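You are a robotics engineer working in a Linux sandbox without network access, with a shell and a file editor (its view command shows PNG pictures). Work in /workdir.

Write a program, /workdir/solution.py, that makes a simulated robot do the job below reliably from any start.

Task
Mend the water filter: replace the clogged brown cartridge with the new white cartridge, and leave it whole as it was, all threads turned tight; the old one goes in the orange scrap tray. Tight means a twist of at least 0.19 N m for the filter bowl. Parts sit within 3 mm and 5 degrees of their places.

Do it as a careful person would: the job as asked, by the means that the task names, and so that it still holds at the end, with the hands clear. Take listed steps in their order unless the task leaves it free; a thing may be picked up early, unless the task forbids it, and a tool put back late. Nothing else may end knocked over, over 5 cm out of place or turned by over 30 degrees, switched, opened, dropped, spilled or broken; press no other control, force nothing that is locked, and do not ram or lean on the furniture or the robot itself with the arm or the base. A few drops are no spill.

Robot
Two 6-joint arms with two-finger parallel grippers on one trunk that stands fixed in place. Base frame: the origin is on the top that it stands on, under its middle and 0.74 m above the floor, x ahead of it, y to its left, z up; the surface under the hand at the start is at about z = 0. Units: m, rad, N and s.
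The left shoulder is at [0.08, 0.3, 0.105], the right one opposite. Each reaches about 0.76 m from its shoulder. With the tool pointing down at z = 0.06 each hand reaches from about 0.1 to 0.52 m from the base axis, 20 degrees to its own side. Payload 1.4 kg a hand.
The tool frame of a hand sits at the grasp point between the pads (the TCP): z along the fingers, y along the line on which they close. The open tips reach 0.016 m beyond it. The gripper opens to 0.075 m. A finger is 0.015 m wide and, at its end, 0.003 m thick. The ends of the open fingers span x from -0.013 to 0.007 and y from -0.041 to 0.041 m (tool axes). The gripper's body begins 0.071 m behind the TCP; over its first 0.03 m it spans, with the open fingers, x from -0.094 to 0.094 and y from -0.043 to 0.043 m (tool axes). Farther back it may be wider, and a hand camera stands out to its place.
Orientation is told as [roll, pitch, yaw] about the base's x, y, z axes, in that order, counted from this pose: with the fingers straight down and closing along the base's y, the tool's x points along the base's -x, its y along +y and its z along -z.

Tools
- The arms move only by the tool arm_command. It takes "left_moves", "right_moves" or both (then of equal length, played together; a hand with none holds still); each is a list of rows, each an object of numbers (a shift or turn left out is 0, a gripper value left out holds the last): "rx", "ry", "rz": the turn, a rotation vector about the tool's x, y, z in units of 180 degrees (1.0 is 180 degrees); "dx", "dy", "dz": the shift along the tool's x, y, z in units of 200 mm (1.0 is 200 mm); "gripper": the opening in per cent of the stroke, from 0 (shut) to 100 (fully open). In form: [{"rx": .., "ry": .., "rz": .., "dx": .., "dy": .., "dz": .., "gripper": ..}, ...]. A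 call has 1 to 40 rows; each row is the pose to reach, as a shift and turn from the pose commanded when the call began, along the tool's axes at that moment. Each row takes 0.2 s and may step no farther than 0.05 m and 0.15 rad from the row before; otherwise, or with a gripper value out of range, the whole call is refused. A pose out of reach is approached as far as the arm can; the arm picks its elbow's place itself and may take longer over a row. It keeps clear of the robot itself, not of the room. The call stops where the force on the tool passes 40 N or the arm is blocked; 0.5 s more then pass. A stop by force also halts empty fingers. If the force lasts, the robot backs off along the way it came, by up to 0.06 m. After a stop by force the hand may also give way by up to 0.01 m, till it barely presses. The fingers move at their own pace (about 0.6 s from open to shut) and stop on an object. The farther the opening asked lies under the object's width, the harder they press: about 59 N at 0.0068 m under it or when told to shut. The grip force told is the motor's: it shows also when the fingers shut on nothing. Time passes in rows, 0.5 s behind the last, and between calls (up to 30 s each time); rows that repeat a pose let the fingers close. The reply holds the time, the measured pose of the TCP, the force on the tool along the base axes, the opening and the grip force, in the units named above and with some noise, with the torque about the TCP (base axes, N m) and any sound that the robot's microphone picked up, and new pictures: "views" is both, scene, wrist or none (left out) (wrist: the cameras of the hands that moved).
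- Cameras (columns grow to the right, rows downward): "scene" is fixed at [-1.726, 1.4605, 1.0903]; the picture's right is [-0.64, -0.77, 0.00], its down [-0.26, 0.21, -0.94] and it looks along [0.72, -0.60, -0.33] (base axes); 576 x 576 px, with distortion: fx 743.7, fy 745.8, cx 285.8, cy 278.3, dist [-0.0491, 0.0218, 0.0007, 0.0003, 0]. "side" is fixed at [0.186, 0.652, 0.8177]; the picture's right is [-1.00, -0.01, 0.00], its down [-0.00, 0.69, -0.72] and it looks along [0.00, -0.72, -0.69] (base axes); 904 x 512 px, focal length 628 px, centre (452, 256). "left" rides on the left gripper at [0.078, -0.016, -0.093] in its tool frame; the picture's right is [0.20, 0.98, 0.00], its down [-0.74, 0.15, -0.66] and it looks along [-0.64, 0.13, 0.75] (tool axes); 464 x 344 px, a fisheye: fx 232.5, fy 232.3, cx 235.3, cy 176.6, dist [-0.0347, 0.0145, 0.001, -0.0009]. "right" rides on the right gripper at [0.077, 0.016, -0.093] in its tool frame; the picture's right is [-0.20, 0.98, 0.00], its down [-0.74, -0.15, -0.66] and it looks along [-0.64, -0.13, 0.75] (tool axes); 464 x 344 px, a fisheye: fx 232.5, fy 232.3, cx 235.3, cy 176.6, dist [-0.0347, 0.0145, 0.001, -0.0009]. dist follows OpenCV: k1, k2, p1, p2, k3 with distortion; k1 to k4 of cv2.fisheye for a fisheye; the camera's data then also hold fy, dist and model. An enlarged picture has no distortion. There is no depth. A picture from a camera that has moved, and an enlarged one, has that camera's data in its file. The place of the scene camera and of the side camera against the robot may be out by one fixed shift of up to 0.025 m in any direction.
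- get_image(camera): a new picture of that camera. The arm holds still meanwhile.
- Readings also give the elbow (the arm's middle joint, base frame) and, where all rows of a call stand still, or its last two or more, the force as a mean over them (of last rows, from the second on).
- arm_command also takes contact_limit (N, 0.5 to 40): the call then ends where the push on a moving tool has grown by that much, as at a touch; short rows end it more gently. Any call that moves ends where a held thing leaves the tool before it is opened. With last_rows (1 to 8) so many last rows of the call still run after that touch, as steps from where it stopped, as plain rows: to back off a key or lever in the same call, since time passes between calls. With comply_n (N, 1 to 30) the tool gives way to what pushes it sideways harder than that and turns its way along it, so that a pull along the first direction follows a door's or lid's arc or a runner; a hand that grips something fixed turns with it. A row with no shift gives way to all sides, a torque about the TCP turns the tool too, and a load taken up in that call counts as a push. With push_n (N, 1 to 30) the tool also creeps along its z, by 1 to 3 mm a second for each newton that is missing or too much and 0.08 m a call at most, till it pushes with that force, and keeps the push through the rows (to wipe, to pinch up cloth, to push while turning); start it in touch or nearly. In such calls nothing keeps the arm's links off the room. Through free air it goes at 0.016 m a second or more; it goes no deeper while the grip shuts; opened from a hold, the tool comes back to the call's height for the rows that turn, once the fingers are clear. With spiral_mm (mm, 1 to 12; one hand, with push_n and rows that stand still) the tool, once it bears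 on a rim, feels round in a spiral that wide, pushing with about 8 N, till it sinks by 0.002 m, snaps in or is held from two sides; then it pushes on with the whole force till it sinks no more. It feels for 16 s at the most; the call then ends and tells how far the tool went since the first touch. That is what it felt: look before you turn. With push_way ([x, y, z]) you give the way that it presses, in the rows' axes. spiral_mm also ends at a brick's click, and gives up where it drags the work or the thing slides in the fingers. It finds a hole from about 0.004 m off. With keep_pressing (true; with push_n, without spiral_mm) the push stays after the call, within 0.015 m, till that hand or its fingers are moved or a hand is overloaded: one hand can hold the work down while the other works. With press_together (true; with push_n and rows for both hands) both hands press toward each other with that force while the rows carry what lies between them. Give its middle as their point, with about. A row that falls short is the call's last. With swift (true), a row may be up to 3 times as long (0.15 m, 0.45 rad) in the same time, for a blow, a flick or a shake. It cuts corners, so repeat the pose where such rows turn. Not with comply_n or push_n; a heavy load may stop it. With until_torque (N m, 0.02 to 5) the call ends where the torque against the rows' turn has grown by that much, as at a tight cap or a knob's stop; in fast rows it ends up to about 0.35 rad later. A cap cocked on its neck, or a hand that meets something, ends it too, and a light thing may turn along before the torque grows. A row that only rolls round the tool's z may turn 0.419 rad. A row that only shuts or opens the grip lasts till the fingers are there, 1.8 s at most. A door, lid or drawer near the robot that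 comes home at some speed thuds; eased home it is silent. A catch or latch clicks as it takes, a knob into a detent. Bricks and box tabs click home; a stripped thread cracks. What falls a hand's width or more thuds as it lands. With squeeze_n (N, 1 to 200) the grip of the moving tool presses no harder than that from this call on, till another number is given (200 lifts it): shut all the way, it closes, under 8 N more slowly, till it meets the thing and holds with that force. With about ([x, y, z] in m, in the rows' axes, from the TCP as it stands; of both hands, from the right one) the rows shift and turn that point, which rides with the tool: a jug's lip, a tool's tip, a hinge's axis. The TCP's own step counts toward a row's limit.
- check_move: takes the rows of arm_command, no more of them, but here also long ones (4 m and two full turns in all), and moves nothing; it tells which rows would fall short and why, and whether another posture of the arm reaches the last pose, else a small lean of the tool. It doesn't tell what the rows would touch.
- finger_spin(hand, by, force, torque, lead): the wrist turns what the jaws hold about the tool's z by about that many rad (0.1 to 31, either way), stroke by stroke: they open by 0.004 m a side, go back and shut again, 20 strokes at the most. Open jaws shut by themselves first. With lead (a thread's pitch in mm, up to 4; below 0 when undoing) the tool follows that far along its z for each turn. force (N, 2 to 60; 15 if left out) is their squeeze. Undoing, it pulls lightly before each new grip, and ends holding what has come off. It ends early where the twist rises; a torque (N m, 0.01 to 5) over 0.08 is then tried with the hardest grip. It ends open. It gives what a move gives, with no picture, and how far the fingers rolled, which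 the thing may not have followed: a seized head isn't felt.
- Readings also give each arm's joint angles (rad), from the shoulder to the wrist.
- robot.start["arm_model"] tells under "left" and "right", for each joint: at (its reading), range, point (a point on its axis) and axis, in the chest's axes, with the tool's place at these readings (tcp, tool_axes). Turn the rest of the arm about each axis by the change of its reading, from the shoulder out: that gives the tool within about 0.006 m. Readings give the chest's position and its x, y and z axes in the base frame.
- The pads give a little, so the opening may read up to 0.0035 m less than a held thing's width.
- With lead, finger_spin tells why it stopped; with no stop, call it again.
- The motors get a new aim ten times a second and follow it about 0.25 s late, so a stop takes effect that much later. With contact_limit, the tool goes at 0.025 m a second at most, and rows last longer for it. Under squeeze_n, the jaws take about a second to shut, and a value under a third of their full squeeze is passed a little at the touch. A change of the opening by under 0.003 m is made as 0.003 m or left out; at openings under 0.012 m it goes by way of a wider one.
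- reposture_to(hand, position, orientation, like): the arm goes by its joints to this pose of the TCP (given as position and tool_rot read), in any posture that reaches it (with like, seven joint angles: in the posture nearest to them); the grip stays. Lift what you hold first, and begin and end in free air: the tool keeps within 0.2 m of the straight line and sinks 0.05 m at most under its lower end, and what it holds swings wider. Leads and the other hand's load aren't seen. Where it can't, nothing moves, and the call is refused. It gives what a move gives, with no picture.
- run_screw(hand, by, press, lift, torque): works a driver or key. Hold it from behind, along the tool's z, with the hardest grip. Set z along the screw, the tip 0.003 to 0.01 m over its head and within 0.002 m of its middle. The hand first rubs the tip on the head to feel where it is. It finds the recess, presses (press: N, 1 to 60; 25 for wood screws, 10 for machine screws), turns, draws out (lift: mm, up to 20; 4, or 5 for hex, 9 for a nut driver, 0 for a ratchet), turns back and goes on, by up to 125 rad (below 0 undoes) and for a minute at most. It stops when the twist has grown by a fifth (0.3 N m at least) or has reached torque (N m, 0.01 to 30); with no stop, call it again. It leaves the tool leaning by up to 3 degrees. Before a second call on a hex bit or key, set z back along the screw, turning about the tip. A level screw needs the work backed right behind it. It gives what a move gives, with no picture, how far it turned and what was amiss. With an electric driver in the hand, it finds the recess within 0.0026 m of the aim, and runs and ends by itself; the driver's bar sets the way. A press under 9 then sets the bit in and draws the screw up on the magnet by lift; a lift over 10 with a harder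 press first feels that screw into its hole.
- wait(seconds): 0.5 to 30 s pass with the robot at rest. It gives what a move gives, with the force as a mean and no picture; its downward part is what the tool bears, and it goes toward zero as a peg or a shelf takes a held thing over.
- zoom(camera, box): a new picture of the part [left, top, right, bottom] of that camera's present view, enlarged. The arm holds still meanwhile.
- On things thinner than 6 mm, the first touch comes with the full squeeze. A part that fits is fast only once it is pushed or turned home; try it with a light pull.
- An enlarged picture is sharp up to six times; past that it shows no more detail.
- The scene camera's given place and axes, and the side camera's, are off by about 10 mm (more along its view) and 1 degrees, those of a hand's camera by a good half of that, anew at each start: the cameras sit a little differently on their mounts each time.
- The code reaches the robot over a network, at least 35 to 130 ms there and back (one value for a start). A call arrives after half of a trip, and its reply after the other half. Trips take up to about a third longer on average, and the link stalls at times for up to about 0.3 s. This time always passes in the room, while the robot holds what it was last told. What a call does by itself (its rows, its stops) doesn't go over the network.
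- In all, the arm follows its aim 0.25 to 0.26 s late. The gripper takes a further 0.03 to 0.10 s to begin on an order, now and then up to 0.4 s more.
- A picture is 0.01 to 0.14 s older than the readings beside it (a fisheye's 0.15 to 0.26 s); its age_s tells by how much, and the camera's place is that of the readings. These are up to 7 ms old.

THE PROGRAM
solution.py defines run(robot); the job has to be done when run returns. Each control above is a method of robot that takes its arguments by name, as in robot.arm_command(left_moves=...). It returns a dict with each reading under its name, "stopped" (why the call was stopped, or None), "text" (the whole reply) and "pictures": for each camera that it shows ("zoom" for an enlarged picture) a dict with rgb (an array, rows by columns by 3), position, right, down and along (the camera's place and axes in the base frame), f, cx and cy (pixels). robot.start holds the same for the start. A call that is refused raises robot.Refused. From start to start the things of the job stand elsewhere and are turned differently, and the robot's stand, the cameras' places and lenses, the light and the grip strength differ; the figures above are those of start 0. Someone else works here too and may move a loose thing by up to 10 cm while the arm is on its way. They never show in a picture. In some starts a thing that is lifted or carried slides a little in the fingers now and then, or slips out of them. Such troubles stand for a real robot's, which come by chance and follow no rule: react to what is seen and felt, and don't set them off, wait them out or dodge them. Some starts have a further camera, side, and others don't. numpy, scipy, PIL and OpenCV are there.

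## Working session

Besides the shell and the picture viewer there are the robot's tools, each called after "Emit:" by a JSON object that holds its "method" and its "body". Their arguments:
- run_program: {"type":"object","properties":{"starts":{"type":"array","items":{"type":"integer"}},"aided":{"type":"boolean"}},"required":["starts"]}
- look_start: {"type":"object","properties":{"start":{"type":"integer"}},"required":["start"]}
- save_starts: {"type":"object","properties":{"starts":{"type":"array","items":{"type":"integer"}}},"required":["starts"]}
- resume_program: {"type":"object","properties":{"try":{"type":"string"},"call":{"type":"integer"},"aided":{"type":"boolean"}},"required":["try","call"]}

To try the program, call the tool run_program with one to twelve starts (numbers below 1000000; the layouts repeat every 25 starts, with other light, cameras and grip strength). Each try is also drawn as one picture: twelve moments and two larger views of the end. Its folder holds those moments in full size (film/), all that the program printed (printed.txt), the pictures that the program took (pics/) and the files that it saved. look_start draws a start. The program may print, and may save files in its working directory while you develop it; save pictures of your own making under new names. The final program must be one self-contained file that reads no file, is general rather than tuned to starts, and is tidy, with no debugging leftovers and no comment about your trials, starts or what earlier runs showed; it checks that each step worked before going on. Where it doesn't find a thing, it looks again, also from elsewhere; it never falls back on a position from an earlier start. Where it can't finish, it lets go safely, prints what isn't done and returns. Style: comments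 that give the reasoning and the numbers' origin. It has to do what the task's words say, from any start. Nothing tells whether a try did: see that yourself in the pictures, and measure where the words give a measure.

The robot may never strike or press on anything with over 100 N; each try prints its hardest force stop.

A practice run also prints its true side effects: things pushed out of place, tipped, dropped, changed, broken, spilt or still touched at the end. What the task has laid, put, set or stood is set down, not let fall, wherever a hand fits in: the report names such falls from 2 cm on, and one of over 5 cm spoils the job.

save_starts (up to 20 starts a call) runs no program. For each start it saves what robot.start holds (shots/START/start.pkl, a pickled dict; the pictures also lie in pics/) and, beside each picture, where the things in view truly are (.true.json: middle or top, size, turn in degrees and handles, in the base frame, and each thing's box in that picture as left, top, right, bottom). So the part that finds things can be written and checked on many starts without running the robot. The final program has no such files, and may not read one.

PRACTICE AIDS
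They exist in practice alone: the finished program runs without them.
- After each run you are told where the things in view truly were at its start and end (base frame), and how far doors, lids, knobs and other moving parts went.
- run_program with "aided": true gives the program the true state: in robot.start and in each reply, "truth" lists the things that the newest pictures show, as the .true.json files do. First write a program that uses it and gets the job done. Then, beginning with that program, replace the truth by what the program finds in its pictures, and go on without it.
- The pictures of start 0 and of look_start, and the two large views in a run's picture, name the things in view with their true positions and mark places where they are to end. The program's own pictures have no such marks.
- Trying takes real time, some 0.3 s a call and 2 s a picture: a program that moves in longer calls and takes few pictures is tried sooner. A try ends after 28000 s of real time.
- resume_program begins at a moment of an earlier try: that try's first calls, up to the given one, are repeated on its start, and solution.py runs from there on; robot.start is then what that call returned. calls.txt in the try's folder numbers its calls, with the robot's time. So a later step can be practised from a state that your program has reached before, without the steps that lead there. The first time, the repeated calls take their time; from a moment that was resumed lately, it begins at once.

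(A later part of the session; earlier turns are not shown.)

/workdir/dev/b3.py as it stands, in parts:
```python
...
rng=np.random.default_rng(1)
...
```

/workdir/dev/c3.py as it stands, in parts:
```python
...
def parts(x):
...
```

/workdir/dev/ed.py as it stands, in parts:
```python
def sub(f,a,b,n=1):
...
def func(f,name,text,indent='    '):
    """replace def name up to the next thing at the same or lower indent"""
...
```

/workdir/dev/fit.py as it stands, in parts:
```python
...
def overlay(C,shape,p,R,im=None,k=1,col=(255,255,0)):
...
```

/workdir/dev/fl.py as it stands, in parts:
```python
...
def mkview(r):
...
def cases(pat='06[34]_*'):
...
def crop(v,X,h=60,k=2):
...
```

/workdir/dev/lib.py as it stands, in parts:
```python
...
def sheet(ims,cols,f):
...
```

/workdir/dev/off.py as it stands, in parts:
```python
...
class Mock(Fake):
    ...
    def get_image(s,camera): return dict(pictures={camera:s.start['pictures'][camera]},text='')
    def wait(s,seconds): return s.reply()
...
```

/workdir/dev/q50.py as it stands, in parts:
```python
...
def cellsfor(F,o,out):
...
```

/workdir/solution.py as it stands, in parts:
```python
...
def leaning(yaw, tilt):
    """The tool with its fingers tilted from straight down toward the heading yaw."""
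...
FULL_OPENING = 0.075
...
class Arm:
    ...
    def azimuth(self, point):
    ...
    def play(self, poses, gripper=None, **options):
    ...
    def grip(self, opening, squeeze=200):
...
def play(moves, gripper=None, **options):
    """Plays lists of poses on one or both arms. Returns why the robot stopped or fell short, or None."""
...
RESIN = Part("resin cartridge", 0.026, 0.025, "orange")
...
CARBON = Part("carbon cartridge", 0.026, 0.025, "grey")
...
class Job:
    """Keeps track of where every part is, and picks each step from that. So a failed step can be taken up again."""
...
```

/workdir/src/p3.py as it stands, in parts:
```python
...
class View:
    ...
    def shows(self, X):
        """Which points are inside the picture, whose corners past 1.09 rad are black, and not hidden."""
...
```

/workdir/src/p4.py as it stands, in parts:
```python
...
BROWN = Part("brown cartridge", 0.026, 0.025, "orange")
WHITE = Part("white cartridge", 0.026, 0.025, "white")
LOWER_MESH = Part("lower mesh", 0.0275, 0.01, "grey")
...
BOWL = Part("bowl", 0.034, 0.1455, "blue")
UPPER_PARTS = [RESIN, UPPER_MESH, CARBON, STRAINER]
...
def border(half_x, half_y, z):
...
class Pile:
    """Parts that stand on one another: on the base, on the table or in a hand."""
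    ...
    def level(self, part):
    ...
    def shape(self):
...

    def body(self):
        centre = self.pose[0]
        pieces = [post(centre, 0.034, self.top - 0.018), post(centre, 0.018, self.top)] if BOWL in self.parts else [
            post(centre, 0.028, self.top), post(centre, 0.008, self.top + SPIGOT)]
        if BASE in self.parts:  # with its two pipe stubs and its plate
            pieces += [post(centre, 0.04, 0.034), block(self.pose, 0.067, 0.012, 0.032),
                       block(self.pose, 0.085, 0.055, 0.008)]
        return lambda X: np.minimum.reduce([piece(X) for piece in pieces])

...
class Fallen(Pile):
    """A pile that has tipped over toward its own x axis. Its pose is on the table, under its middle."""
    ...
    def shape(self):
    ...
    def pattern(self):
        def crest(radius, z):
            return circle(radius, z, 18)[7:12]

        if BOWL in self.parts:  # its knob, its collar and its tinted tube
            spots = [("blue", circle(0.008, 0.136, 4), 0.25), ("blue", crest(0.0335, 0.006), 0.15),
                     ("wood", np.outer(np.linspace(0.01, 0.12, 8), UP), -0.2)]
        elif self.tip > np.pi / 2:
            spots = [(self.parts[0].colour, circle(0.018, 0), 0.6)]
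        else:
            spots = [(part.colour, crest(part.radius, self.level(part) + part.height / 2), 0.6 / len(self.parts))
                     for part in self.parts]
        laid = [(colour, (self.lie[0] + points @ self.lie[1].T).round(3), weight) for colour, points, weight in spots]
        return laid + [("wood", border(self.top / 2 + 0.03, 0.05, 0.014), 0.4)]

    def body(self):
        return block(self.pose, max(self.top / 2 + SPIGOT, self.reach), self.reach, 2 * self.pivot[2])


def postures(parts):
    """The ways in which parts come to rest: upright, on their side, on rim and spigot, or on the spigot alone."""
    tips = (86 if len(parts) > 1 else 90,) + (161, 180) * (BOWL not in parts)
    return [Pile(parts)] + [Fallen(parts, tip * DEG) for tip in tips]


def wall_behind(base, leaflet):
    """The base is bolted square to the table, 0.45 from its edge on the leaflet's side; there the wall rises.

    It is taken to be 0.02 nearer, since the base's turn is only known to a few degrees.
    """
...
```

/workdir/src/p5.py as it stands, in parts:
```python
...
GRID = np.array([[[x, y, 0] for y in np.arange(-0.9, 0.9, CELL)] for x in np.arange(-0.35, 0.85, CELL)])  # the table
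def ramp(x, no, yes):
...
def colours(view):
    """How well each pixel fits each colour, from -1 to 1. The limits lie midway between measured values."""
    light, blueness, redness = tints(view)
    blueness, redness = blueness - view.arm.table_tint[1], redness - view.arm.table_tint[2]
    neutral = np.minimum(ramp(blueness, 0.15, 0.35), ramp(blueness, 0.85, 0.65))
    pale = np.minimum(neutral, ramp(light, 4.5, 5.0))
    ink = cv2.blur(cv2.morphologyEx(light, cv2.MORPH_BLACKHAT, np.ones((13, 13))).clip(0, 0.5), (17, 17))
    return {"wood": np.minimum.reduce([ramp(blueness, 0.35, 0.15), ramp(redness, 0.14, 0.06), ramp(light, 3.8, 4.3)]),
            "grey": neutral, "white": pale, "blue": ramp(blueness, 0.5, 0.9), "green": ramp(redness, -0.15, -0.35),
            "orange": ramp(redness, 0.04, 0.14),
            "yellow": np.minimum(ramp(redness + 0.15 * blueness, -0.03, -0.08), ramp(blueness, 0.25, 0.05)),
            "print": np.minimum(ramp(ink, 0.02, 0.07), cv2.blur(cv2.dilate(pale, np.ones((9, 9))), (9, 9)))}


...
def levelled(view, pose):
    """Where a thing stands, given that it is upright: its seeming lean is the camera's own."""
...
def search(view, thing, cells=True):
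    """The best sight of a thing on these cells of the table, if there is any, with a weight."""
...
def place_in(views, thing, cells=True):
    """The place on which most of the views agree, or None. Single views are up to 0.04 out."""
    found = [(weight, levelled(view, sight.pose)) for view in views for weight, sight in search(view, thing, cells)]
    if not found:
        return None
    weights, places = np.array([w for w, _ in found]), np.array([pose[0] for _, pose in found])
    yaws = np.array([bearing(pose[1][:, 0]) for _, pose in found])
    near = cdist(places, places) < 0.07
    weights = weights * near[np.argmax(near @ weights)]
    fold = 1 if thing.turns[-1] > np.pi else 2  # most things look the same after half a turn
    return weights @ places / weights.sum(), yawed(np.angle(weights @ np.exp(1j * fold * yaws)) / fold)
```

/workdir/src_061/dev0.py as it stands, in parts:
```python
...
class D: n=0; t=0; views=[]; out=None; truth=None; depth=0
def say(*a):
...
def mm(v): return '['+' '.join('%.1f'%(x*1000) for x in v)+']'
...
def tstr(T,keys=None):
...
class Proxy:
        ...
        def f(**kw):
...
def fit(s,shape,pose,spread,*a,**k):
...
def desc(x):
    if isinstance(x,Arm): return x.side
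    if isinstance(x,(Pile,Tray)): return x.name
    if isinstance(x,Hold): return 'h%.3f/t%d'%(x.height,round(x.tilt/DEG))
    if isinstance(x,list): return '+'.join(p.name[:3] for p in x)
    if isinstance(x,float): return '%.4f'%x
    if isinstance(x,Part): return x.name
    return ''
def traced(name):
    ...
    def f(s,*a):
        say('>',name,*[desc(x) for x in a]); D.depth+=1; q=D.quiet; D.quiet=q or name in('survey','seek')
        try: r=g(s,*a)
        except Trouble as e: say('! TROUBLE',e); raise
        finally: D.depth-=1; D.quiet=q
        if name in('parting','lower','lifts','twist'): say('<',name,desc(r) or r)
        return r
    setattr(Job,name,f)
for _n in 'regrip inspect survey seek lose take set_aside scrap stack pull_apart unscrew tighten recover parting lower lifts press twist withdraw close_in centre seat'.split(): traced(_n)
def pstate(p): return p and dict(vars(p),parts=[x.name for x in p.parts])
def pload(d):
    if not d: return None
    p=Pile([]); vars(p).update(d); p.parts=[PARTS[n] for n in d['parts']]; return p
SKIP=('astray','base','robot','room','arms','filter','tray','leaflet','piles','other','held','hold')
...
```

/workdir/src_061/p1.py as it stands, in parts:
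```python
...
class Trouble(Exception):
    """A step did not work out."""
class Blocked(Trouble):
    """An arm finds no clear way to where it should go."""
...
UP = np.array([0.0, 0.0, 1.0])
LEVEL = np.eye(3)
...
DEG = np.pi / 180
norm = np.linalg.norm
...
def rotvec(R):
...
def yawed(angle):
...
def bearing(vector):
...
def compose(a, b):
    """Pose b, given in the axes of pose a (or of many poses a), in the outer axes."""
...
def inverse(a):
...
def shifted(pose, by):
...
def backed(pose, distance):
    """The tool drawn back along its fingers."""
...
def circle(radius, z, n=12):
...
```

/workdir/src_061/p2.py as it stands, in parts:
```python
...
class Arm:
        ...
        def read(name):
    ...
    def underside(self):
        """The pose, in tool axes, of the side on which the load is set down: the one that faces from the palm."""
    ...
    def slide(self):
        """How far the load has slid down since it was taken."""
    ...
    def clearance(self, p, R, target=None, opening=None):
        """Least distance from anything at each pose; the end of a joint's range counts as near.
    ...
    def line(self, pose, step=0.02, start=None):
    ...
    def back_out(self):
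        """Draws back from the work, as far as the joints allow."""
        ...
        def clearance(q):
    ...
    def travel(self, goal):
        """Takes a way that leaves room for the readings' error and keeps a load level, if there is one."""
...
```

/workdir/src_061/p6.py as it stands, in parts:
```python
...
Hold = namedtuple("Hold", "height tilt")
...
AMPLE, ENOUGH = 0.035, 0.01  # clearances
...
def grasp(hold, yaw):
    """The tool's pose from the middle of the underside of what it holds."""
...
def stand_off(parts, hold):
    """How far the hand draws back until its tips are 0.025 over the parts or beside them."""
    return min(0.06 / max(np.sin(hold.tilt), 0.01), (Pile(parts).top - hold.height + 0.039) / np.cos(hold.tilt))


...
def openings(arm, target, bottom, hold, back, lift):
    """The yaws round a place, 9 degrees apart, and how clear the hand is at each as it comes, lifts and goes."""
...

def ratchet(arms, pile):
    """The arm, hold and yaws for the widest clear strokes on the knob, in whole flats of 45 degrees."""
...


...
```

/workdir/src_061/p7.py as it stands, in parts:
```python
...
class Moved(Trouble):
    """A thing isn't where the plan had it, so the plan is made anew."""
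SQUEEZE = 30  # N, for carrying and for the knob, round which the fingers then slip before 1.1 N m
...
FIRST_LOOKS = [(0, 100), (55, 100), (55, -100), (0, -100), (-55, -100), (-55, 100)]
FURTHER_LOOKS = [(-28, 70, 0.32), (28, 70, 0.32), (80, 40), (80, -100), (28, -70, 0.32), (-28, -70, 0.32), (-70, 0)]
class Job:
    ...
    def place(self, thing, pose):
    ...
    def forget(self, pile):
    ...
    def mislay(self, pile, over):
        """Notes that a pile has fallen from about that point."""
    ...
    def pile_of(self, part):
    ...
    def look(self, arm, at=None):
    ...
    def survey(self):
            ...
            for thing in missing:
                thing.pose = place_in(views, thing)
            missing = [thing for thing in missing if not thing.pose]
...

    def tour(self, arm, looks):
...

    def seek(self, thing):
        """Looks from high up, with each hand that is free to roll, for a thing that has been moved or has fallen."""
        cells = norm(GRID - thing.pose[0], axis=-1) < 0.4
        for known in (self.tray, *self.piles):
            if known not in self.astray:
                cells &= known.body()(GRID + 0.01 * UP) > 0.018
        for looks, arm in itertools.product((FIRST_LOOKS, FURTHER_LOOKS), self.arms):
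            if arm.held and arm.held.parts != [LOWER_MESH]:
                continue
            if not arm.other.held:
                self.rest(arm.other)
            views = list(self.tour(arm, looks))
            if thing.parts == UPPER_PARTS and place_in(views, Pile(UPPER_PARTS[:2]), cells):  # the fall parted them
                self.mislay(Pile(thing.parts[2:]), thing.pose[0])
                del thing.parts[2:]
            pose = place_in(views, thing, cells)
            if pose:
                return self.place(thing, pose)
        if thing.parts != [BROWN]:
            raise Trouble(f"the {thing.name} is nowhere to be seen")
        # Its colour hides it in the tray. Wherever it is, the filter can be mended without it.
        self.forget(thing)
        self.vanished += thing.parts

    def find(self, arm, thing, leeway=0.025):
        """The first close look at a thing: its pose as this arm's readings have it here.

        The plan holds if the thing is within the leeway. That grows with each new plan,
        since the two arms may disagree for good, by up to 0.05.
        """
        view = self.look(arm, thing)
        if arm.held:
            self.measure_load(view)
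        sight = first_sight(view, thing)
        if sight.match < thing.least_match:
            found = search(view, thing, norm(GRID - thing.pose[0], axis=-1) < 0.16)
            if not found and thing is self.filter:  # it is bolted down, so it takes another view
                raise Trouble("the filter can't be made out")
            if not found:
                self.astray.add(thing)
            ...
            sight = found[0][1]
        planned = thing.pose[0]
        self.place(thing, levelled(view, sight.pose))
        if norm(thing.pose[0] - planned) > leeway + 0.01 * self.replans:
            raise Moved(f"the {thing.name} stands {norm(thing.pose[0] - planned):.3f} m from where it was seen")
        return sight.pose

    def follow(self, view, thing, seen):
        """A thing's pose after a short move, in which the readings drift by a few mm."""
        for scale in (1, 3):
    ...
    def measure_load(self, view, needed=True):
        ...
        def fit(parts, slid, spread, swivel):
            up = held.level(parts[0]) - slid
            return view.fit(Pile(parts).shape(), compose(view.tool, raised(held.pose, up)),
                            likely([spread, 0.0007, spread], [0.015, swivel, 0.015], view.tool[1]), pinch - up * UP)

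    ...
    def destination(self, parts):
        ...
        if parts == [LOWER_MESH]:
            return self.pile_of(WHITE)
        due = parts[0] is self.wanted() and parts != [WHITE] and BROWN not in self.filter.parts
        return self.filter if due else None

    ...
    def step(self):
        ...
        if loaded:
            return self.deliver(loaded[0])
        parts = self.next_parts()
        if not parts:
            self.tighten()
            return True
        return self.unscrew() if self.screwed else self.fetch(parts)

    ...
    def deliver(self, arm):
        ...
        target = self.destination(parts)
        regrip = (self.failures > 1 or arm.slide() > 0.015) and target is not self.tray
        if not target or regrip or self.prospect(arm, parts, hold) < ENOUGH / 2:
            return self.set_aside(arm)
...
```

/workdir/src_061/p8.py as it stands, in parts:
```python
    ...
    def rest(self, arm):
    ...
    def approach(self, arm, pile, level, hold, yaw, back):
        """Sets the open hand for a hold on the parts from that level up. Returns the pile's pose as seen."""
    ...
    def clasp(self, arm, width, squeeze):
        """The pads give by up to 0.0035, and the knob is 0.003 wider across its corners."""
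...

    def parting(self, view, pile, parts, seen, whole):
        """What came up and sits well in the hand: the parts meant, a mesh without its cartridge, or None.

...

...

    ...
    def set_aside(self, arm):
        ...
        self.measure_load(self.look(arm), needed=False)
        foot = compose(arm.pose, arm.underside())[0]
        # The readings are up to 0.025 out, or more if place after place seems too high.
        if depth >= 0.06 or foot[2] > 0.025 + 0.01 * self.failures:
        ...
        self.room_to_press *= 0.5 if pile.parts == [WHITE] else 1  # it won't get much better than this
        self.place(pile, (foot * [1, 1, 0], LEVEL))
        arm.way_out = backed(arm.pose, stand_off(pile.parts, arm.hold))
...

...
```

```bash
cd /workdir && cat > /tmp/e1.py <<'E'
exec(open('dev/ed.py').read())
func('p4.py','postures','''
def postures(parts):
    """The ways in which parts come to rest: upright, on their side, on rim and spigot, or on the spigot alone."""
    if parts == UPPER_PARTS:  # the carbon cartridge only stays on as long as they stand
        return [Pile(parts)] + postures(parts[:2]) + postures(parts[2:])
    tips = [86 if len(parts) > 1 else 90, 161, 180]  # a mesh is wider than its cartridge
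    # A bare mesh can't be stood on its edge to turn it, and the brown cartridge may go to the tray head first.
    count = 0 if parts == [LOWER_MESH] else 1 if parts in ([BOWL], [BROWN]) else 3
    return [Pile(parts)] + [Fallen(parts, tip * DEG) for tip in tips[:count]]
''','')
sub('p4.py','''self.reach, 2 * self.pivot[2])
''','''self.reach, 2 * self.pivot[2])

    def balls(self):
        return Pile(self.parts, compose(self.pose, self.lie)).balls()
''')
sub('p5.py','''"""The place on which most of the views agree, or None. Single views are up to 0.04 out."""''','''"""The place on which most of the views agree, or None, and their weight. Single views are up to 0.04 out."""''')
sub('p5.py','''    if not found:
        return None
''','''    if not found:
        return None, 0.0
''')
sub('p5.py','''    return weights @ places / weights.sum(), yawed(np.angle(weights @ np.exp(1j * fold * yaws)) / fold)''','''    yaw = np.angle(weights @ np.exp(1j * fold * yaws)) / fold
    return (weights @ places / weights.sum(), yawed(yaw)), weights.sum()''')
sub('p6.py','max(np.sin(hold.tilt), 0.01)','max(abs(np.sin(hold.tilt)), 0.01)')
sub('p6.py','''def ratchet(arms, pile):''','''def vantage(arms, place):
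    """The clearance, the arm and the pose for a close look at a place. At a tilt of -25 the camera is right over it."""
    yaws, tilts = np.array(list(itertools.product(range(0, 360, 15), range(-25, 30, 10)))).T * DEG
    p, R = backed(shifted(grasp(Hold(0.04, tilts), yaws), place), 0.09)
    clear = np.array([np.minimum(arm.clearance(p, R), AMPLE) for arm in arms])
    i, k = np.unravel_index(np.argmax(clear - 0.01 * tilts), clear.shape)
    return clear[i, k], arms[i], (p[k], R[k])


def flip(arms, pile):
    """How to right a fallen pile: the arm, its hold and yaw, and the load and the hold as which it is then set down.

    The fingers pinch its middle and turn it about their closing line. The table leaves them a quarter turn
    at a time, from one tilt to the opposite. Without room for that, the pile is first moved into the open.
    """
    choices, nearer = [], postures(pile.parts)[int(pile.tip > np.pi / 2)]
    for arm, tilt in itertools.product(arms, np.arange(-48, 57, 8) * DEG):
        hold = Hold(pile.pivot[2], tilt)
        yaws, clear = openings(arm, pile, pile.pose[0], hold, 0.085, 0.045)
        for load, turn in itertools.product((nearer, Fallen(pile.parts, pile.tip)), (0, np.pi)):
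            after = Hold(load.pivot[2], tilt + np.cos(turn) * (pile.tip - load.tip))
            square = (np.cos(yaws - turn - bearing(pile.pose[1][:, 0])) > np.cos(5 * DEG)) | (pile.tip > 170 * DEG)
            if square.any() and -49 * DEG < after.tilt < 57 * DEG:
                k = np.argmax(np.where(square, clear, -1))
                merit = clear[k] + (clear[k] > 0) * (load is nearer) - 0.005 * max(abs(tilt), abs(after.tilt))
                choices.append((merit, arm, hold, yaws[k], load, after, turn))
    merit, arm, hold, yaw, load, after, turn = max(choices, key=lambda choice: choice[0])
    if merit < -ENOUGH / 2:
        raise Trouble(f"neither hand gets at the fallen {pile.name}")
    load.pose = inverse(grasp(after, turn))
    return arm, hold, yaw, load, after


def ratchet(arms, pile):''')
sub('p7.py','thing.pose = place_in(views, thing)','thing.pose = place_in(views, thing)[0]')
func('p7.py','seek','''
    def seek(self, thing):
        """Looks from high up, with each hand that is free to roll, for a thing that has been moved or has fallen."""
        cells = norm(GRID - thing.pose[0], axis=-1) < 0.4
        for known in (self.tray, *self.piles):
            if known not in self.astray and not known.tip:  # parts that fell together may lie together
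                cells &= known.body()(GRID + 0.01 * UP) > 0.018
        guesses = postures(thing.parts) if thing.parts else [thing]
        for looks, arm in itertools.product((FIRST_LOOKS, FURTHER_LOOKS), self.arms):
            if arm.held and arm.held.parts != [LOWER_MESH]:
                continue
            if not arm.other.held:
                self.rest(arm.other)
            views = list(self.tour(arm, looks))
            found, pose, _ = max(((guess, *place_in(views, guess, cells)) for guess in guesses), key=lambda f: f[2])
            if pose and len(guesses) > 1:
                found, pose = self.examine(thing, found, pose, cells)
            if pose:
                return self.identify(thing, found, pose)
        if thing.parts != [BROWN]:
            raise Trouble(f"the {thing.name} is nowhere to be seen")
        # Its colour hides it in the tray. Wherever it is, the filter can be mended without it.
        self.forget(thing)
        self.vanished += thing.parts

    def examine(self, pile, found, pose, cells):
        """Only a close look tells for sure how a pile has landed. Returns it as it lies, and its pose or None."""
        self.room[pile] = type(found).body(SimpleNamespace(**vars(found)))
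        clear, arm, goal = vantage([arm for arm in self.arms if not arm.held], pose[0])
        if clear < ENOUGH:
            return found, pose
        arm.travel(goal)
        view, near = self.look(arm, pile), cells & (norm(GRID - pose[0], axis=-1) < 0.08)
        sights = [(guess, sight) for guess in postures(pile.parts) for _, sight in search(view, guess, near)]
        if not sights:
            return found, None
        found, sight = max(sights, key=lambda pair: pair[1].match)
        return found, levelled(view, sight.pose)
''')
E
python3 /tmp/e1.py; grep -n "def seek" -A45 src/p7.py | head -5
```

```text
103:    def seek(self, thing):
104-        """Looks from high up, with each hand that is free to roll, for a thing that has been moved or has fallen."""
105-        cells = norm(GRID - thing.pose[0], axis=-1) < 0.4
106-        for known in (self.tray, *self.piles):
107-            if known not in self.astray and not known.tip:  # parts that fell together may lie together
```

```bash
cd /workdir && cat > /tmp/e1.py <<'E'
exec(open('dev/ed.py').read())
func('p7.py','examine','''
    def examine(self, pile, found, pose, cells):
        """Only a close look tells for sure how a pile has landed. Returns it as it lies, and its pose or None."""
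        found.pose = pose
        self.room[pile] = found.body()
        clear, arm, goal = vantage(self.arms, pose[0])
        try:
            if clear < ENOUGH:
                return found, pose
            arm.travel(goal)
        except Blocked:
            return found, pose
        view, near = self.look(arm, pile), cells & (norm(GRID - pose[0], axis=-1) < 0.08)
        sights = [(guess, sight) for guess in postures(pile.parts) for _, sight in search(view, guess, near)]
        found, sight = max(sights, key=lambda pair: pair[1].match, default=(None, None))
        return found, sight and levelled(view, sight.pose)

    def identify(self, thing, found, pose):
        """Notes a thing as it was found. Any of its parts that weren't with it are still astray."""
        if found is not thing:
            self.forget(thing)
            self.piles.append(found)
        self.place(found, pose)
        if found.parts != thing.parts:
            self.mislay(Pile(part for part in thing.parts if part not in found.parts), pose[0])
''')
sub('p6.py','np.minimum(arm.clearance(p, R), AMPLE) for arm in arms','np.minimum(arm.clearance(p, R), -1 if arm.held else AMPLE) for arm in arms')
sub('p7.py','''        planned = thing.pose[0]
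        self.place(thing, levelled(view, sight.pose))
        if norm(thing.pose[0] - planned) > leeway + 0.01 * self.replans:
            raise Moved(f"the {thing.name} stands {norm(thing.pose[0] - planned):.3f} m from where it was seen")
''','''        planned = thing.pose
        self.place(thing, levelled(view, sight.pose))
        moved, turned = norm(thing.pose[0] - planned[0]), norm(rotvec(thing.pose[1] @ planned[1].T))
        if moved > leeway + 0.01 * self.replans:
            raise Moved(f"the {thing.name} stands {moved:.3f} m from where it was seen")
        if turned * np.sin(thing.tip) > (7 + 3 * self.replans) * DEG:
            raise Moved(f"the {thing.name} lies {turned / DEG:.0f} degrees off the way it was seen")
''')
sub('p7.py','''            up = held.level(parts[0]) - slid
            return view.fit(Pile(parts).shape(), compose''','''            up, shape = held.level(parts[0]) - slid, (held if parts == held.parts else Pile(parts)).shape()
            return view.fit(shape, compose''')
sub('p7.py','''            return self.pile_of(WHITE)
''','''            return None if self.pile_of(WHITE).tip else self.pile_of(WHITE)
''')
sub('p7.py','''            return self.deliver(loaded[0])
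''','''            return self.deliver(loaded[0])
        for pile in sorted(self.piles, key=lambda pile: pile.name):
            if pile.tip:
                return self.tumble(pile)
''')
sub('p7.py','''        regrip = (self.failures > 1 or arm.slide() > 0.015) and target is not self.tray
        if not target or regrip or self''','''        regrip = (self.failures > 1 or arm.slide() > 0.015 or hold.tilt < 0) and target is not self.tray
        if not target or regrip or arm.held.tip or self''')
sub('p8.py','''        foot = compose(arm.pose, arm.underside())[0]
''','''        foot, axes = compose(arm.pose, arm.underside())
''')
sub('p8.py','''self.place(pile, (foot * [1, 1, 0], LEVEL))''','''self.place(pile, (foot * [1, 1, 0], yawed(bearing(axes[:, 0]))))''')
sub('p8.py','''    def parting(self, view''','''    def tumble(self, pile):
        """Picks up a fallen pile, and counts it as lying the way that it is to be set down."""
        arm, hold, yaw, load, after = flip(self.arms, pile)
        self.approach(arm, pile, 0, hold, yaw, 0.085)
        self.clasp(arm, 2 * pile.parts[0].radius, SQUEEZE)
        self.forget(pile)
        arm.held, arm.hold, arm.stance, arm.way_out = load, after, LEVEL, shifted(arm.pose, 0.045 * UP)
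        arm.back_out()

    def parting(self, view''')
sub('dev0.py',"'regrip inspect","'tumble examine identify regrip inspect")
sub('dev0.py',"    if isinstance(x,(Pile,Tray)): return x.name","    if isinstance(x,(Pile,Tray)): return x.name+(' tip%d'%round(x.tip/DEG) if x.tip else '')")
sub('dev0.py',"p=Pile([]); vars","p=Fallen([WHITE],1) if d.get('tip') else Pile([]); vars")
sub('dev0.py',"D.quiet=q or name in('survey','seek')","D.quiet=q or name in('survey','seek')")
E
python3 /tmp/e1.py; cat > dev/q52.py <<'E'
# far views: what seek would settle on
exec(open('/workdir/dev/q50.py').read().split("def one")[0])
def one(a):
    s,F,far,out=a; V=[mkview(r) for r in far]; L=[]
    for o in out:
        cells=cellsfor(F,o,out); row=[]
        for side in('left','right'):
            W=[v for v in V if v.arm.side==side]; t0=time.time()
            g,pose,w=max(((g,*place_in(W,g,cells)) for g in postures(o['parts'])),key=lambda f:f[2])
            d=min([norm(v.eye-o['c']) for v in W if v.shows(o['c'][None])[0]],default=0)
            row.append('d%3d '%(d*100)+('tip%3d err%4d w%3d %s'%(g.tip/DEG,norm(pose[0][:2]-o['c'][:2])*1000,w*100,'' if norm(pose[0][:2]-o['c'][:2])<0.06 else 'FALSE') if pose else '-').ljust(26))
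        L.append('%s %s t%3d | %s'%(s,o['kind'],o['tilt'],' | '.join(row)))
    return L
if __name__=='__main__':
    with mp.Pool(2) as P: R=sum(P.map(one,list(cases(sys.argv[1])),1),[])
    print('\n'.join(sorted(R,key=lambda l:l[4:14])))
E
time OMP_NUM_THREADS=1 python3 dev/q52.py '064_*'
```

```text
387 carbo t 86 | d 51 tip 86 err  10 w 27        | d102 tip 86 err 231 w  9 FALSE 
401 carbo t 86 | d 92 tip161 err 341 w 13 FALSE  | d 57 tip 86 err   3 w 56       
378 carbo t 87 | d 44 tip 86 err  19 w 77        | d 46 tip161 err   7 w 43       
379 carbo t 88 | d 37 tip 86 err  18 w 97        | d 70 tip 86 err 377 w 15 FALSE 
381 carbo t 88 | d 41 tip 86 err   8 w 66        | d 52 tip 86 err  37 w 56       
383 carbo t 88 | d 39 tip 86 err  16 w 83        | d 72 tip161 err 236 w 21 FALSE 
389 carbo t 88 | d 42 tip 86 err  19 w 59        | d 64 tip 86 err  45 w 63       
391 carbo t 89 | d 64 tip161 err  88 w 20 FALSE  | d 94 tip161 err 208 w 15 FALSE 
382 carbo t 90 | d 40 tip180 err  43 w 50        | d 80 tip 86 err 201 w 23 FALSE 
385 carbo t 90 | d 53 tip 86 err  39 w 38        | d 84 tip180 err 262 w 24 FALSE 
382 clogg t  0 | d 47 tip  0 err  16 w 95        | d 63 tip  0 err  39 w 15       
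383 clogg t  0 | d 51 tip  0 err  20 w 83        | d101 tip161 err  54 w 18       
394 clogg t  0 | d 65 tip 86 err  89 w 18 FALSE  | d 39 tip  0 err   6 w 87       
401 clogg t  0 | d 85 tip180 err 204 w  6 FALSE  | d 44 tip  0 err   6 w 91       
381 clogg t 86 | d 41 tip 86 err   8 w 49        | d 71 tip 86 err 213 w  6 FALSE 
378 clogg t 87 | d 58 tip161 err  71 w 19 FALSE  | d 38 tip 86 err   8 w133       
379 clogg t 87 | d 48 tip 86 err  15 w 50        | d 97 tip161 err 120 w  9 FALSE 
385 clogg t 87 | d 36 tip 86 err   8 w 70        | d 48 tip 86 err  36 w 24       
387 clogg t 87 | d 36 tip 86 err   6 w 50        | d 69 tip 86 err  20 w  8       
391 clogg t 87 | d 62 tip161 err  51 w  8        | d 62 -                         
399 clogg t 88 | d 40 tip 86 err  10 w 54        | d 78 tip161 err  34 w 15       
389 clogg t161 | d 35 tip161 err  24 w 53        | d 48 tip161 err  17 w 47       
378 filte t 90 | d 69 tip 90 err  30 w 31        | d 50 tip 90 err  26 w 45       
379 filte t 90 | d 62 -                          | d 40 tip 90 err  10 w 78       
381 filte t 90 | d 39 tip 90 err   7 w 89        | d 85 tip 90 err  18 w  9       
382 filte t 90 | d 41 tip 90 err   5 w 76        | d 88 tip 90 err 482 w 10 FALSE 
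383 filte t 90 | d 67 -                          | d 35 tip 90 err   9 w137       
385 filte t 90 | d 70 -                          | d 37 tip 90 err  10 w132       
387 filte t 90 | d 81 tip 90 err  17 w 54        | d 56 tip 90 err  16 w 25       
389 filte t 90 | d 59 tip 90 err  18 w 36        | d 64 -                         
391 filte t 90 | d 37 tip 90 err  11 w119        | d 71 -                         
394 filte t 90 | d 70 -                          | d 36 tip 90 err   6 w 88       
399 filte t 90 | d 68 -                          | d 38 tip 90 err  12 w116       
401 filte t 90 | d 92 tip 90 err  29 w  8        | d 62 tip 90 err  21 w 22       
385 resin t 86 | d 53 tip 86 err  10 w 38        | d 87 -                         
378 resin t 87 | d 51 tip 86 err 154 w 42 FALSE  | d 54 tip 86 err  18 w 18       
381 resin t 87 | d 47 tip161 err   6 w 40        | d 44 tip 86 err  22 w 45       
382 resin t 87 | d 41 tip 86 err  43 w 38        | d 83 tip  0 err 377 w 15 FALSE 
383 resin t 87 | d 35 tip 86 err  32 w 52        | d 66 tip  0 err 415 w 17 FALSE 
387 resin t 87 | d 50 tip161 err  36 w 12        | d101 tip161 err  46 w  8       
389 resin t 87 | d 45 tip 86 err  10 w 68        | d 64 tip161 err  33 w 36       
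391 resin t 87 | d 62 -                          | d 90 tip161 err 180 w  9 FALSE 
401 resin t 87 | d 84 tip 86 err  36 w  8        | d 55 tip 86 err 102 w 28 FALSE 
379 resin t 88 | d 35 tip 86 err  46 w 78        | d 67 tip161 err  86 w 20 FALSE 
383 white t  0 | d 41 tip  0 err   7 w 96        | d 89 tip  0 err  16 w 14       
385 white t  0 | d 39 tip  0 err   4 w149        | d 73 tip161 err  60 w 19 FALSE 
391 white t  0 | d  0 tip180 err  19 w 18        | d 39 tip 90 err 284 w 61 FALSE 
399 white t  0 | d 49 tip  0 err   6 w126        | d 95 tip  0 err  38 w 15       
401 white t  0 | d 39 tip  0 err  15 w121        | d 41 tip  0 err  11 w 89       
381 white t180 | d 70 tip180 err  38 w 25        | d 38 tip180 err   6 w173       
387 white t180 | d 37 tip180 err   6 w193        | d 61 tip  0 err   7 w 30       
394 white t180 | d 69 tip180 err  26 w 48        | d115 tip 90 err  77 w  8 FALSE 
real	5m47.816s
user	10m8.579s
sys	0m46.074s
```

```bash
cd /workdir && cat > /tmp/e1.py <<'E'
exec(open('dev/ed.py').read())
func('p7.py','seek','''
    def seek(self, thing):
        """Looks from high up, with each hand that is free to roll, for a thing that has been moved or has fallen."""
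        views, cells = [], norm(GRID - thing.pose[0], axis=-1) < 0.4
        for known in (self.tray, *self.piles):
            if known not in self.astray and not known.tip:  # parts that fell together may lie together
                cells &= known.body()(GRID + 0.01 * UP) > 0.018
        for looks in (FIRST_LOOKS, FURTHER_LOOKS):
            for arm in self.arms:
                if not arm.other.held:
                    self.rest(arm.other)
                if not arm.held or arm.held.parts == [LOWER_MESH]:
                    views += self.tour(arm, looks)
            guesses = [thing] if thing is self.tray else postures(thing.parts)
            found, pose, _ = max(((guess, *place_in(views, guess, cells)) for guess in guesses), key=lambda f: f[2])
            if pose:
                if thing is self.tray:
                    return self.place(thing, pose)
                if self.examine(thing, found, pose, cells):
                    return
                cells &= norm(GRID - pose[0], axis=-1) > 0.04
        if thing.parts != [BROWN]:
            raise Trouble(f"the {thing.name} is nowhere to be seen")
        # Its colour hides it in the tray. Wherever it is, the filter can be mended without it.
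        self.forget(thing)
        self.vanished += thing.parts
''')
func('p7.py','examine','''
    def examine(self, pile, found, pose, cells):
        """Checks from close by what was found of a pile, and how it has landed. Notes it and returns True if it is there.

        Where no hand gets a look in, only a pile that stands is worth a try.
        """
        found.pose = pose
        self.room[pile] = found.body()
        try:
            arm, goal = vantage(self.arms, pose[0])
            arm.travel(goal)
            view, near = self.look(arm, pile), cells & (norm(GRID - pose[0], axis=-1) < 0.08)
            sights = [(sight.match, guess, levelled(view, sight.pose))
                      for guess in postures(pile.parts) for _, sight in search(view, guess, near)]
        except Blocked:
            sights = [] if found.tip else [(0, found, pose)]
        if sights:
            _, found, pose = max(sights, key=lambda sight: sight[0])
            self.forget(pile)
            self.piles.append(found)
            self.place(found, pose)
            if found.parts != pile.parts:
                self.mislay(Pile(part for part in pile.parts if part not in found.parts), pose[0])
        return bool(sights)
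''')
s=open('src/p7.py').read(); a=s.index('    def identify'); b=s.index('    def find(')
open('src/p7.py','w').write(s[:a]+s[b:])
sub('p6.py','''"""The clearance, the arm and the pose for''','''"""The arm and the pose for''')
sub('p6.py','''    return clear[i, k], arms[i], (p[k], R[k])''','''    if clear[i, k] < ENOUGH:
        raise Blocked("no hand gets a close look")
    return arms[i], (p[k], R[k])''')
sub('dev0.py','examine identify','examine')
E
python3 /tmp/e1.py; cat > dev/q52.py <<'E'
# far views of both arms: what seek would settle on
exec(open('/workdir/dev/q50.py').read().split("def one")[0])
def one(a):
    s,F,far,out=a; V=[mkview(r) for r in far]; L=[]
    for o in out:
        if len(sys.argv)>2 and s+o['kind'] not in sys.argv[2]: continue
        cells=cellsfor(F,o,out)
        g,pose,w=max(((g,*place_in(V,g,cells)) for g in postures(o['parts'])),key=lambda f:f[2])
        d=min([norm(v.eye-o['c']) for v in V if v.shows(o['c'][None])[0]],default=0); im=None
        bad=pose and norm(pose[0][:2]-o['c'][:2])>0.06
        if bad:
            w_,v,si=max([(w_,v,si) for v in V for w_,si in search(v,g,cells&(norm(GRID-pose[0],axis=-1)<0.07))],key=lambda x:x[0],default=(0,0,0))
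            if w_:
                v.rgb=overlay(v,g.shape(),si.pose); im=crop(v,si.pose[0],60,2); cv2.putText(im,'%s %s w%d m%d'%(s,o['kind'],w*100,si.match*100),(2,14),0,.5,(255,0,0))
        L.append(('%s %s t%3d d%3d '%(s,o['kind'],o['tilt'],d*100)+('tip%3d err%4d w%3d %s'%(g.tip/DEG,norm(pose[0][:2]-o['c'][:2])*1000,w*100,'FALSE' if bad else '') if pose else '-'),im))
    return L
if __name__=='__main__':
    with mp.Pool(2) as P: R=sum(P.map(one,list(cases(sys.argv[1])),1),[])
    print('\n'.join(sorted([r[0] for r in R],key=lambda l:l[4:14]))); sheet([r[1] for r in R if r[1] is not None],6)
E
time OMP_NUM_THREADS=1 python3 dev/q52.py '064_*' 391carbo,378resin,401resin,391white,391resin,391clogg,387resin,382carbo,385carbo
```

```text
391 carbo t 89 d 64 tip161 err  88 w 20 FALSE
382 carbo t 90 d 40 tip180 err  40 w 59 
385 carbo t 90 d 53 tip 86 err  39 w 38 
391 clogg t 87 d 62 tip161 err  51 w  8 
378 resin t 87 d 51 tip 86 err 155 w 45 FALSE
387 resin t 87 d 50 tip161 err  37 w 21 
391 resin t 87 d 62 tip161 err 180 w  9 FALSE
401 resin t 87 d 55 tip 86 err 102 w 28 FALSE
391 white t  0 d 39 tip 90 err 284 w 61 FALSE
real	1m41.842s
user	2m19.608s
sys	0m12.016s
```

View /workdir/pics/m.png

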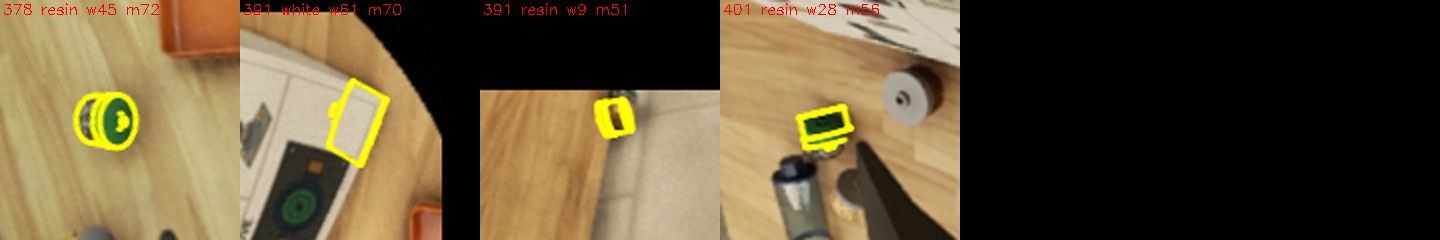

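```bash
cd /workdir && cat > /tmp/e1.py <<'E'
exec(open('dev/ed.py').read())
s=open('src/p4.py').read()
a=s.index('        if BOWL in self.parts:  # its knob, its collar'); b=s.index('    def body(self):',a)
s=s[:a]+'''        if BOWL in self.parts:  # its knob and its collar
            spots = [("blue", circle(0.008, 0.136, 4)), ("blue", crest(0.0335, 0.006))]
        elif self.tip > np.pi / 2:
            spots = [(self.parts[0].colour, circle(0.018, 0))]
        else:
            spots = [(part.colour, crest(part.radius, self.level(part) + part.height / 2)) for part in self.parts]
        spots = [(colour, (self.lie[0] + points @ self.lie[1].T).round(3)) for colour, points in spots]
        spots.append(("wood", border(self.top / 2 + 0.03, 0.05, 0.014)))
        return [(*spot, 1 / len(spots)) for spot in spots]

'''+s[b:]
open('src/p4.py','w').write(s)
E
python3 /tmp/e1.py; OMP_NUM_THREADS=1 python3 dev/q51.py | cut -c1-110 | awk 'NR<=48'; time OMP_NUM_THREADS=1 python3 dev/q52.py '064_*'
```

```text
387 carbo t 86 |    -               | w 80 m84 e127 y   0 | w 24 m51 e 18 y-171 |    -              
378 carbo t 87 |    -               | w 80 m87 e127 y   1 |    -               |    -              
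379 carbo t 88 |    -               | w 79 m83 e152 y  -5 |    -               |    -              
379 carbo t 88 |    -               | w 36 m67 e 70 y  -6 |    -               |    -              
381 carbo t 88 |    -               | w 45 m85 e126 y   0 |    -               |    -              
383 carbo t 88 |    -               | w 51 m65 e 81 y  -1 |    -               |    -              
383 carbo t 88 |    -               | w 53 m80 e111 y  -1 |    -               |    -              
389 carbo t 88 |    -               | w 37 m63 e 57 y  -1 |    -               |    -              
382 carbo t 90 |    -               | w 40 m63 e 54 y   3 |    -               |    -              
385 carbo t 90 |    -               | w 56 m70 e 94 y   2 |    -               |    -              
394 clogg t  0 | w 89 m78 e125 y   0 |    -               |    -               |    -              
394 clogg t  0 | w 83 m91 e123 y   0 |    -               |    -               |    -              
401 clogg t  0 | w 73 m89 e119 y   0 |    -               |    -               |    -              
381 clogg t 86 |    -               | w 60 m75 e 94 y   0 |    -               |    -              
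378 clogg t 87 |    -               | w 57 m60 e 50 y   1 |    -               |    -              
378 clogg t 87 |    -               | w 84 m72 e107 y   2 |    -               |    -              
385 clogg t 87 |    -               | w 61 m63 e 74 y   2 |    -               |    -              
385 clogg t 87 |    -               | w 34 m54 e 30 y   1 |    -               |    -              
387 clogg t 87 |    -               | w 72 m70 e103 y   0 | w 31 m51 e 18 y  -6 |    -              
387 clogg t 87 |    -               | w 39 m64 e 59 y   0 |    -               |    -              
399 clogg t 88 |    -               | w 72 m70 e107 y  -3 |    -               |    -              
399 clogg t 88 |    -               | w 55 m68 e 73 y  -3 |    -               |    -              
389 clogg t161 |    -               |    -               | w 56 m62 e 84 y   1 |    -              
389 clogg t161 |    -               |    -               | w 57 m62 e 84 y  -5 | w 38 m65 e 63 y -80
379 filte t 90 |    -               | w 45 m66 e 86 y   0
381 filte t 90 |    -               | w 52 m60 e 77 y   0
382 filte t 90 |    -               | w 56 m70 e133 y   0
383 filte t 90 |    -               |    -              
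383 filte t 90 |    -               | w 76 m72 e126 y   0
385 filte t 90 |    -               | w 93 m68 e116 y   0
385 filte t 90 |    -               | w 86 m65 e105 y   0
391 filte t 90 |    -               | w 66 m62 e 91 y   0
391 filte t 90 |    -               | w 53 m64 e100 y   0
394 filte t 90 |    -               | w 63 m65 e107 y   0
394 filte t 90 |    -               | w 57 m73 e126 y   0
399 filte t 90 |    -               |    -              
381 resin t 87 |    -               | w 43 m75 e 92 y   0 |    -               |    -              
382 resin t 87 |    -               | w 42 m85 e119 y   1 |    -               |    -              
383 resin t 87 |    -               | w 67 m78 e136 y   0 |    -               |    -              
383 resin t 87 |    -               | w 29 m70 e 77 y   1 |    -               |    -              
387 resin t 87 |    -               | w 45 m73 e 90 y  -1 |    -               |    -              
389 resin t 87 |    -               | w 31 m72 e 84 y   0 |    -               |    -              
379 resin t 88 |    -               | w 53 m80 e104 y  -2 |    -               |    -              
379 resin t 88 |    -               | w 37 m70 e 78 y  -1 |    -               |    -              
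383 white t  0 | w100 m98 e128 y   0 |    -               | w 84 m78 e100 y   0 | w 77 m80 e 95 y   0
385 white t  0 | w102 m86 e123 y   0 |    -               | w 45 m57 e 37 y   0 | w101 m80 e116 y   0
385 white t  0 | w 75 m91 e 97 y   0 |    -               | w 91 m82 e110 y   0 | w 71 m80 e 86 y   0
391 white t  0 | w105 m84 e116 y   0 |    -               | w 49 m59 e 40 y   0 | w 91 m76 e101 y   0
387 carbo t 86 d 51 tip 86 err  10 w 27 
401 carbo t 86 d 57 tip 86 err   9 w 34 
378 carbo t 87 d 44 tip 86 err   8 w113 
379 carbo t 88 d 37 tip 86 err  17 w 95 
381 carbo t 88 d 41 tip 86 err  20 w127 
383 carbo t 88 d 39 tip 86 err  17 w 95 
389 carbo t 88 d 42 tip 86 err  25 w124 
391 carbo t 89 d 64 tip 86 err  53 w 20 
382 carbo t 90 d 40 tip180 err  40 w 57 
385 carbo t 90 d 53 tip 86 err  39 w 39 
382 clogg t  0 d 47 tip  0 err  16 w110 
383 clogg t  0 d 51 tip  0 err  22 w101 
394 clogg t  0 d 39 tip  0 err   3 w104 
401 clogg t  0 d 44 tip  0 err   6 w 91 
381 clogg t 86 d 41 tip 86 err   8 w 49 
378 clogg t 87 d 38 tip 86 err   4 w146 
379 clogg t 87 d 48 tip 86 err  15 w 45 
385 clogg t 87 d 36 tip 86 err  19 w120 
387 clogg t 87 d 36 tip 86 err   6 w 41 
391 clogg t 87 d 62 tip161 err  51 w  7 
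399 clogg t 88 d 40 tip 86 err  10 w 53 
389 clogg t161 d 35 tip161 err   8 w125 
378 filte t 90 d 50 tip 90 err  38 w 20 
379 filte t 90 d 40 tip 90 err  10 w 67 
381 filte t 90 d 39 tip 90 err   7 w 70 
382 filte t 90 d 41 tip 90 err   5 w 77 
383 filte t 90 d 35 tip 90 err   8 w123 
385 filte t 90 d 37 tip 90 err  10 w118 
387 filte t 90 d 56 tip 90 err  76 w  8 FALSE
389 filte t 90 d 59 -
391 filte t 90 d 37 tip 90 err  12 w100 
394 filte t 90 d 36 tip 90 err   5 w 82 
399 filte t 90 d 38 tip 90 err  11 w 98 
401 filte t 90 d 62 tip 90 err  80 w  5 FALSE
385 resin t 86 d 53 tip 86 err   9 w 39 
378 resin t 87 d 51 tip 86 err 155 w 42 FALSE
381 resin t 87 d 44 tip 86 err  16 w 85 
382 resin t 87 d 41 tip 86 err  44 w 39 
383 resin t 87 d 35 tip 86 err  28 w 51 
387 resin t 87 d 50 tip161 err  37 w 25 
389 resin t 87 d 45 tip 86 err  10 w 68 
391 resin t 87 d 62 tip161 err 180 w  9 FALSE
401 resin t 87 d 55 tip 86 err 102 w 29 FALSE
379 resin t 88 d 35 tip 86 err  44 w 97 
383 white t  0 d 41 tip  0 err   8 w110 
385 white t  0 d 39 tip  0 err   2 w165 
391 white t  0 d 39 tip 90 err 284 w 56 FALSE
399 white t  0 d 49 tip  0 err   9 w142 
401 white t  0 d 39 tip  0 err   5 w211 
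381 white t180 d 38 tip180 err   7 w195 
387 white t180 d 37 tip180 err   5 w224 
394 white t180 d 69 tip180 err  26 w 47 
real	6m14.522s
user	10m25.986s
sys	0m52.963s
```

```bash
cd /workdir && cat > /tmp/e1.py <<'E'
exec(open('dev/ed.py').read())
sub('p4.py','''  # its knob and its collar
            spots = [("blue", circle(0.008, 0.136, 4)), ("blue", crest(0.0335, 0.006))]''','''  # its knob, its collar and its tinted tube
            spots = [("blue", circle(0.008, 0.136, 4)), ("blue", crest(0.0335, 0.006)), ("grey", crest(0.03, 0.06))]''')
sub('p5.py','ramp(blueness, 0.25, 0.05)),','ramp(blueness, 0.1, -0.1)),')
E
python3 /tmp/e1.py; OMP_NUM_THREADS=1 python3 dev/q51.py | cut -c1-110 | grep -E "filte|resin"; time OMP_NUM_THREADS=1 python3 dev/q52.py '064_*' $(for s in 378 379 381 382 383 385 387 389 391 394 399 401; do echo -n "${s}filte,${s}resin,"; done)
```

```text
379 filte t 90 |    -               | w 54 m66 e 86 y   0
381 filte t 90 |    -               | w 56 m60 e 77 y   0
382 filte t 90 |    -               | w 68 m70 e137 y   0
383 filte t 90 |    -               | w 32 m56 e 54 y   0
383 filte t 90 |    -               | w 80 m72 e126 y   0
385 filte t 90 |    -               | w100 m68 e116 y   0
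385 filte t 90 |    -               | w 92 m65 e105 y   0
391 filte t 90 |    -               | w 71 m62 e 91 y   0
391 filte t 90 |    -               | w 65 m64 e100 y   0
394 filte t 90 |    -               | w 83 m68 e124 y   0
394 filte t 90 |    -               | w 71 m73 e126 y   0
399 filte t 90 |    -               | w 31 m56 e 53 y   0
381 resin t 87 |    -               | w 43 m75 e 92 y   0 |    -               |    -              
382 resin t 87 |    -               | w 42 m85 e119 y   1 |    -               |    -              
383 resin t 87 |    -               | w 67 m78 e136 y   0 |    -               |    -              
383 resin t 87 |    -               | w 29 m70 e 77 y   1 |    -               |    -              
387 resin t 87 |    -               | w 45 m73 e 90 y  -1 |    -               |    -              
389 resin t 87 |    -               | w 31 m72 e 84 y   0 |    -               |    -              
379 resin t 88 |    -               | w 53 m80 e104 y  -2 |    -               |    -              
379 resin t 88 |    -               | w 37 m70 e 78 y  -1 |    -               |    -              
378 filte t 90 d 50 tip 90 err  24 w 71 
379 filte t 90 d 40 tip 90 err  10 w 78 
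381 filte t 90 d 39 tip 90 err   7 w 81 
382 filte t 90 d 41 tip 90 err   9 w 99 
383 filte t 90 d 35 tip 90 err  10 w124 
385 filte t 90 d 37 tip 90 err  11 w130 
387 filte t 90 d 56 -
389 filte t 90 d 59 tip 90 err  26 w 22 
391 filte t 90 d 37 tip 90 err  12 w110 
394 filte t 90 d 36 tip 90 err   5 w101 
399 filte t 90 d 38 tip 90 err  13 w101 
401 filte t 90 d 62 tip 90 err  32 w 19 
385 resin t 86 d 53 tip 86 err   1 w 37 
378 resin t 87 d 51 tip 86 err 156 w 47 FALSE
381 resin t 87 d 44 tip 86 err  16 w 85 
382 resin t 87 d 41 tip 86 err  44 w 35 
383 resin t 87 d 35 tip 86 err   5 w 34 
387 resin t 87 d 50 tip161 err  36 w 14 
389 resin t 87 d 45 tip 86 err   9 w 54 
391 resin t 87 d 62 tip161 err 180 w  9 FALSE
401 resin t 87 d 55 tip 86 err  99 w 24 FALSE
379 resin t 88 d 35 tip 86 err  42 w 92 
real	1m57.422s
user	3m19.749s
sys	0m18.959s
```

```bash
cd /workdir && cat src/x0.py d.sh && cat > src/x4.py <<'E'
# DEV: tips some loads onto the table, then lets the program cope
MAX_FAILURES, MAX_STEPS = 3, 60
def alltruth(s):
    T={}
    for cam in('scene','left','right'):
        for t in s.robot.get_image(camera=cam).get('truth',[]):
            if 'centre' in t: T[t['name'],tuple(t['centre'])]=t
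    return list(T.values())
def tipover(s,arm,rng):
    pile=arm.held; places=s.places*[1,1,0]
    bodies=[b for k,b in s.room.items() if k!='table']+[h.base for h in s.arms]
    space=np.min([s.places[:,2]]+[b(places+0.005*UP) for b in bodies],0)
    P=places[(space>0.09)&(norm(places-arm.foot,axis=1)<0.42)]
    if not len(P): return
    s.rest(arm.other); least=rng.choice([75,75,100])
    for k in range(4000):
        p=P[rng.integers(len(P))]+rng.uniform(0.025,0.045+k*3e-5)*UP; yaw=arm.azimuth(p)+rng.normal(0,0.7)
        R=leaning(yaw,rng.uniform(-75,100)*DEG)@yawed(rng.normal(0,1.2))
        tip=np.arccos((R@arm.held.pose[1])[2,2])
        if tip<(least if k<2000 else 70)*DEG: continue
        if CARBON in pile.parts and tip>95*DEG: continue
        if arm.clearance(p,R)>0.012: break
    parts=pile.parts; pile.parts=[x if x is not CARBON else RESIN for x in parts]
    try: arm.travel((p,R))
    finally: pile.parts=parts
    say('TIP %.0f at'%(tip/DEG),mm(p))
    arm.grip(FULL_OPENING); arm.held=None; s.robot.wait(seconds=2)
    arm.play(arm.line(shifted(arm.aim,0.09*UP))); arm.grip(0,SQUEEZE); arm.held=pile
    say('TRUTH',tstr(alltruth(s)))
    raise Trouble('dropped on purpose')
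_deliver=Job.deliver
def deliver(s,arm):
    if not hasattr(D,'rng'):
        D.rng=np.random.default_rng(int(abs(s.robot.start['left_position'][2]*7e4+s.robot.start['right_position'][1]*1e4))); D.todo=[str(k) for k in D.rng.choice(KINDS,DROPS,replace=False)]; say('TODO',D.todo)
    k=desc(arm.held.parts)
    if k in D.todo and not arm.other.held:
        D.todo.remove(k); tipover(s,arm,D.rng)
    return _deliver(s,arm)
Job.deliver=deliver
KINDS,DROPS=['bow','res+upp+car+str','bro+low','whi+low','whi+low','whi'],2
E
./d.sh x4.py; python3 -c "import ast;ast.parse(open('solution.py').read())"; awk 'length>120' src/p?.py
```

```text
MAX_FAILURES = 3
MAX_STEPS = 34
#!/bin/sh
cd /workdir; ./b.sh p1.py p2.py p3.py p4.py p5.py p6.py p7.py p8.py dev0.py "$@"; python3 -c "import solution"
                            0.007 * np.r_[slide, 0, 0, 0][:, None], likely([shift, shift, 0.002], [0.005, 0.005, turn])])
        """Checks from close by what was found of a pile, and how it has landed. Notes it and returns True if it is there.
```

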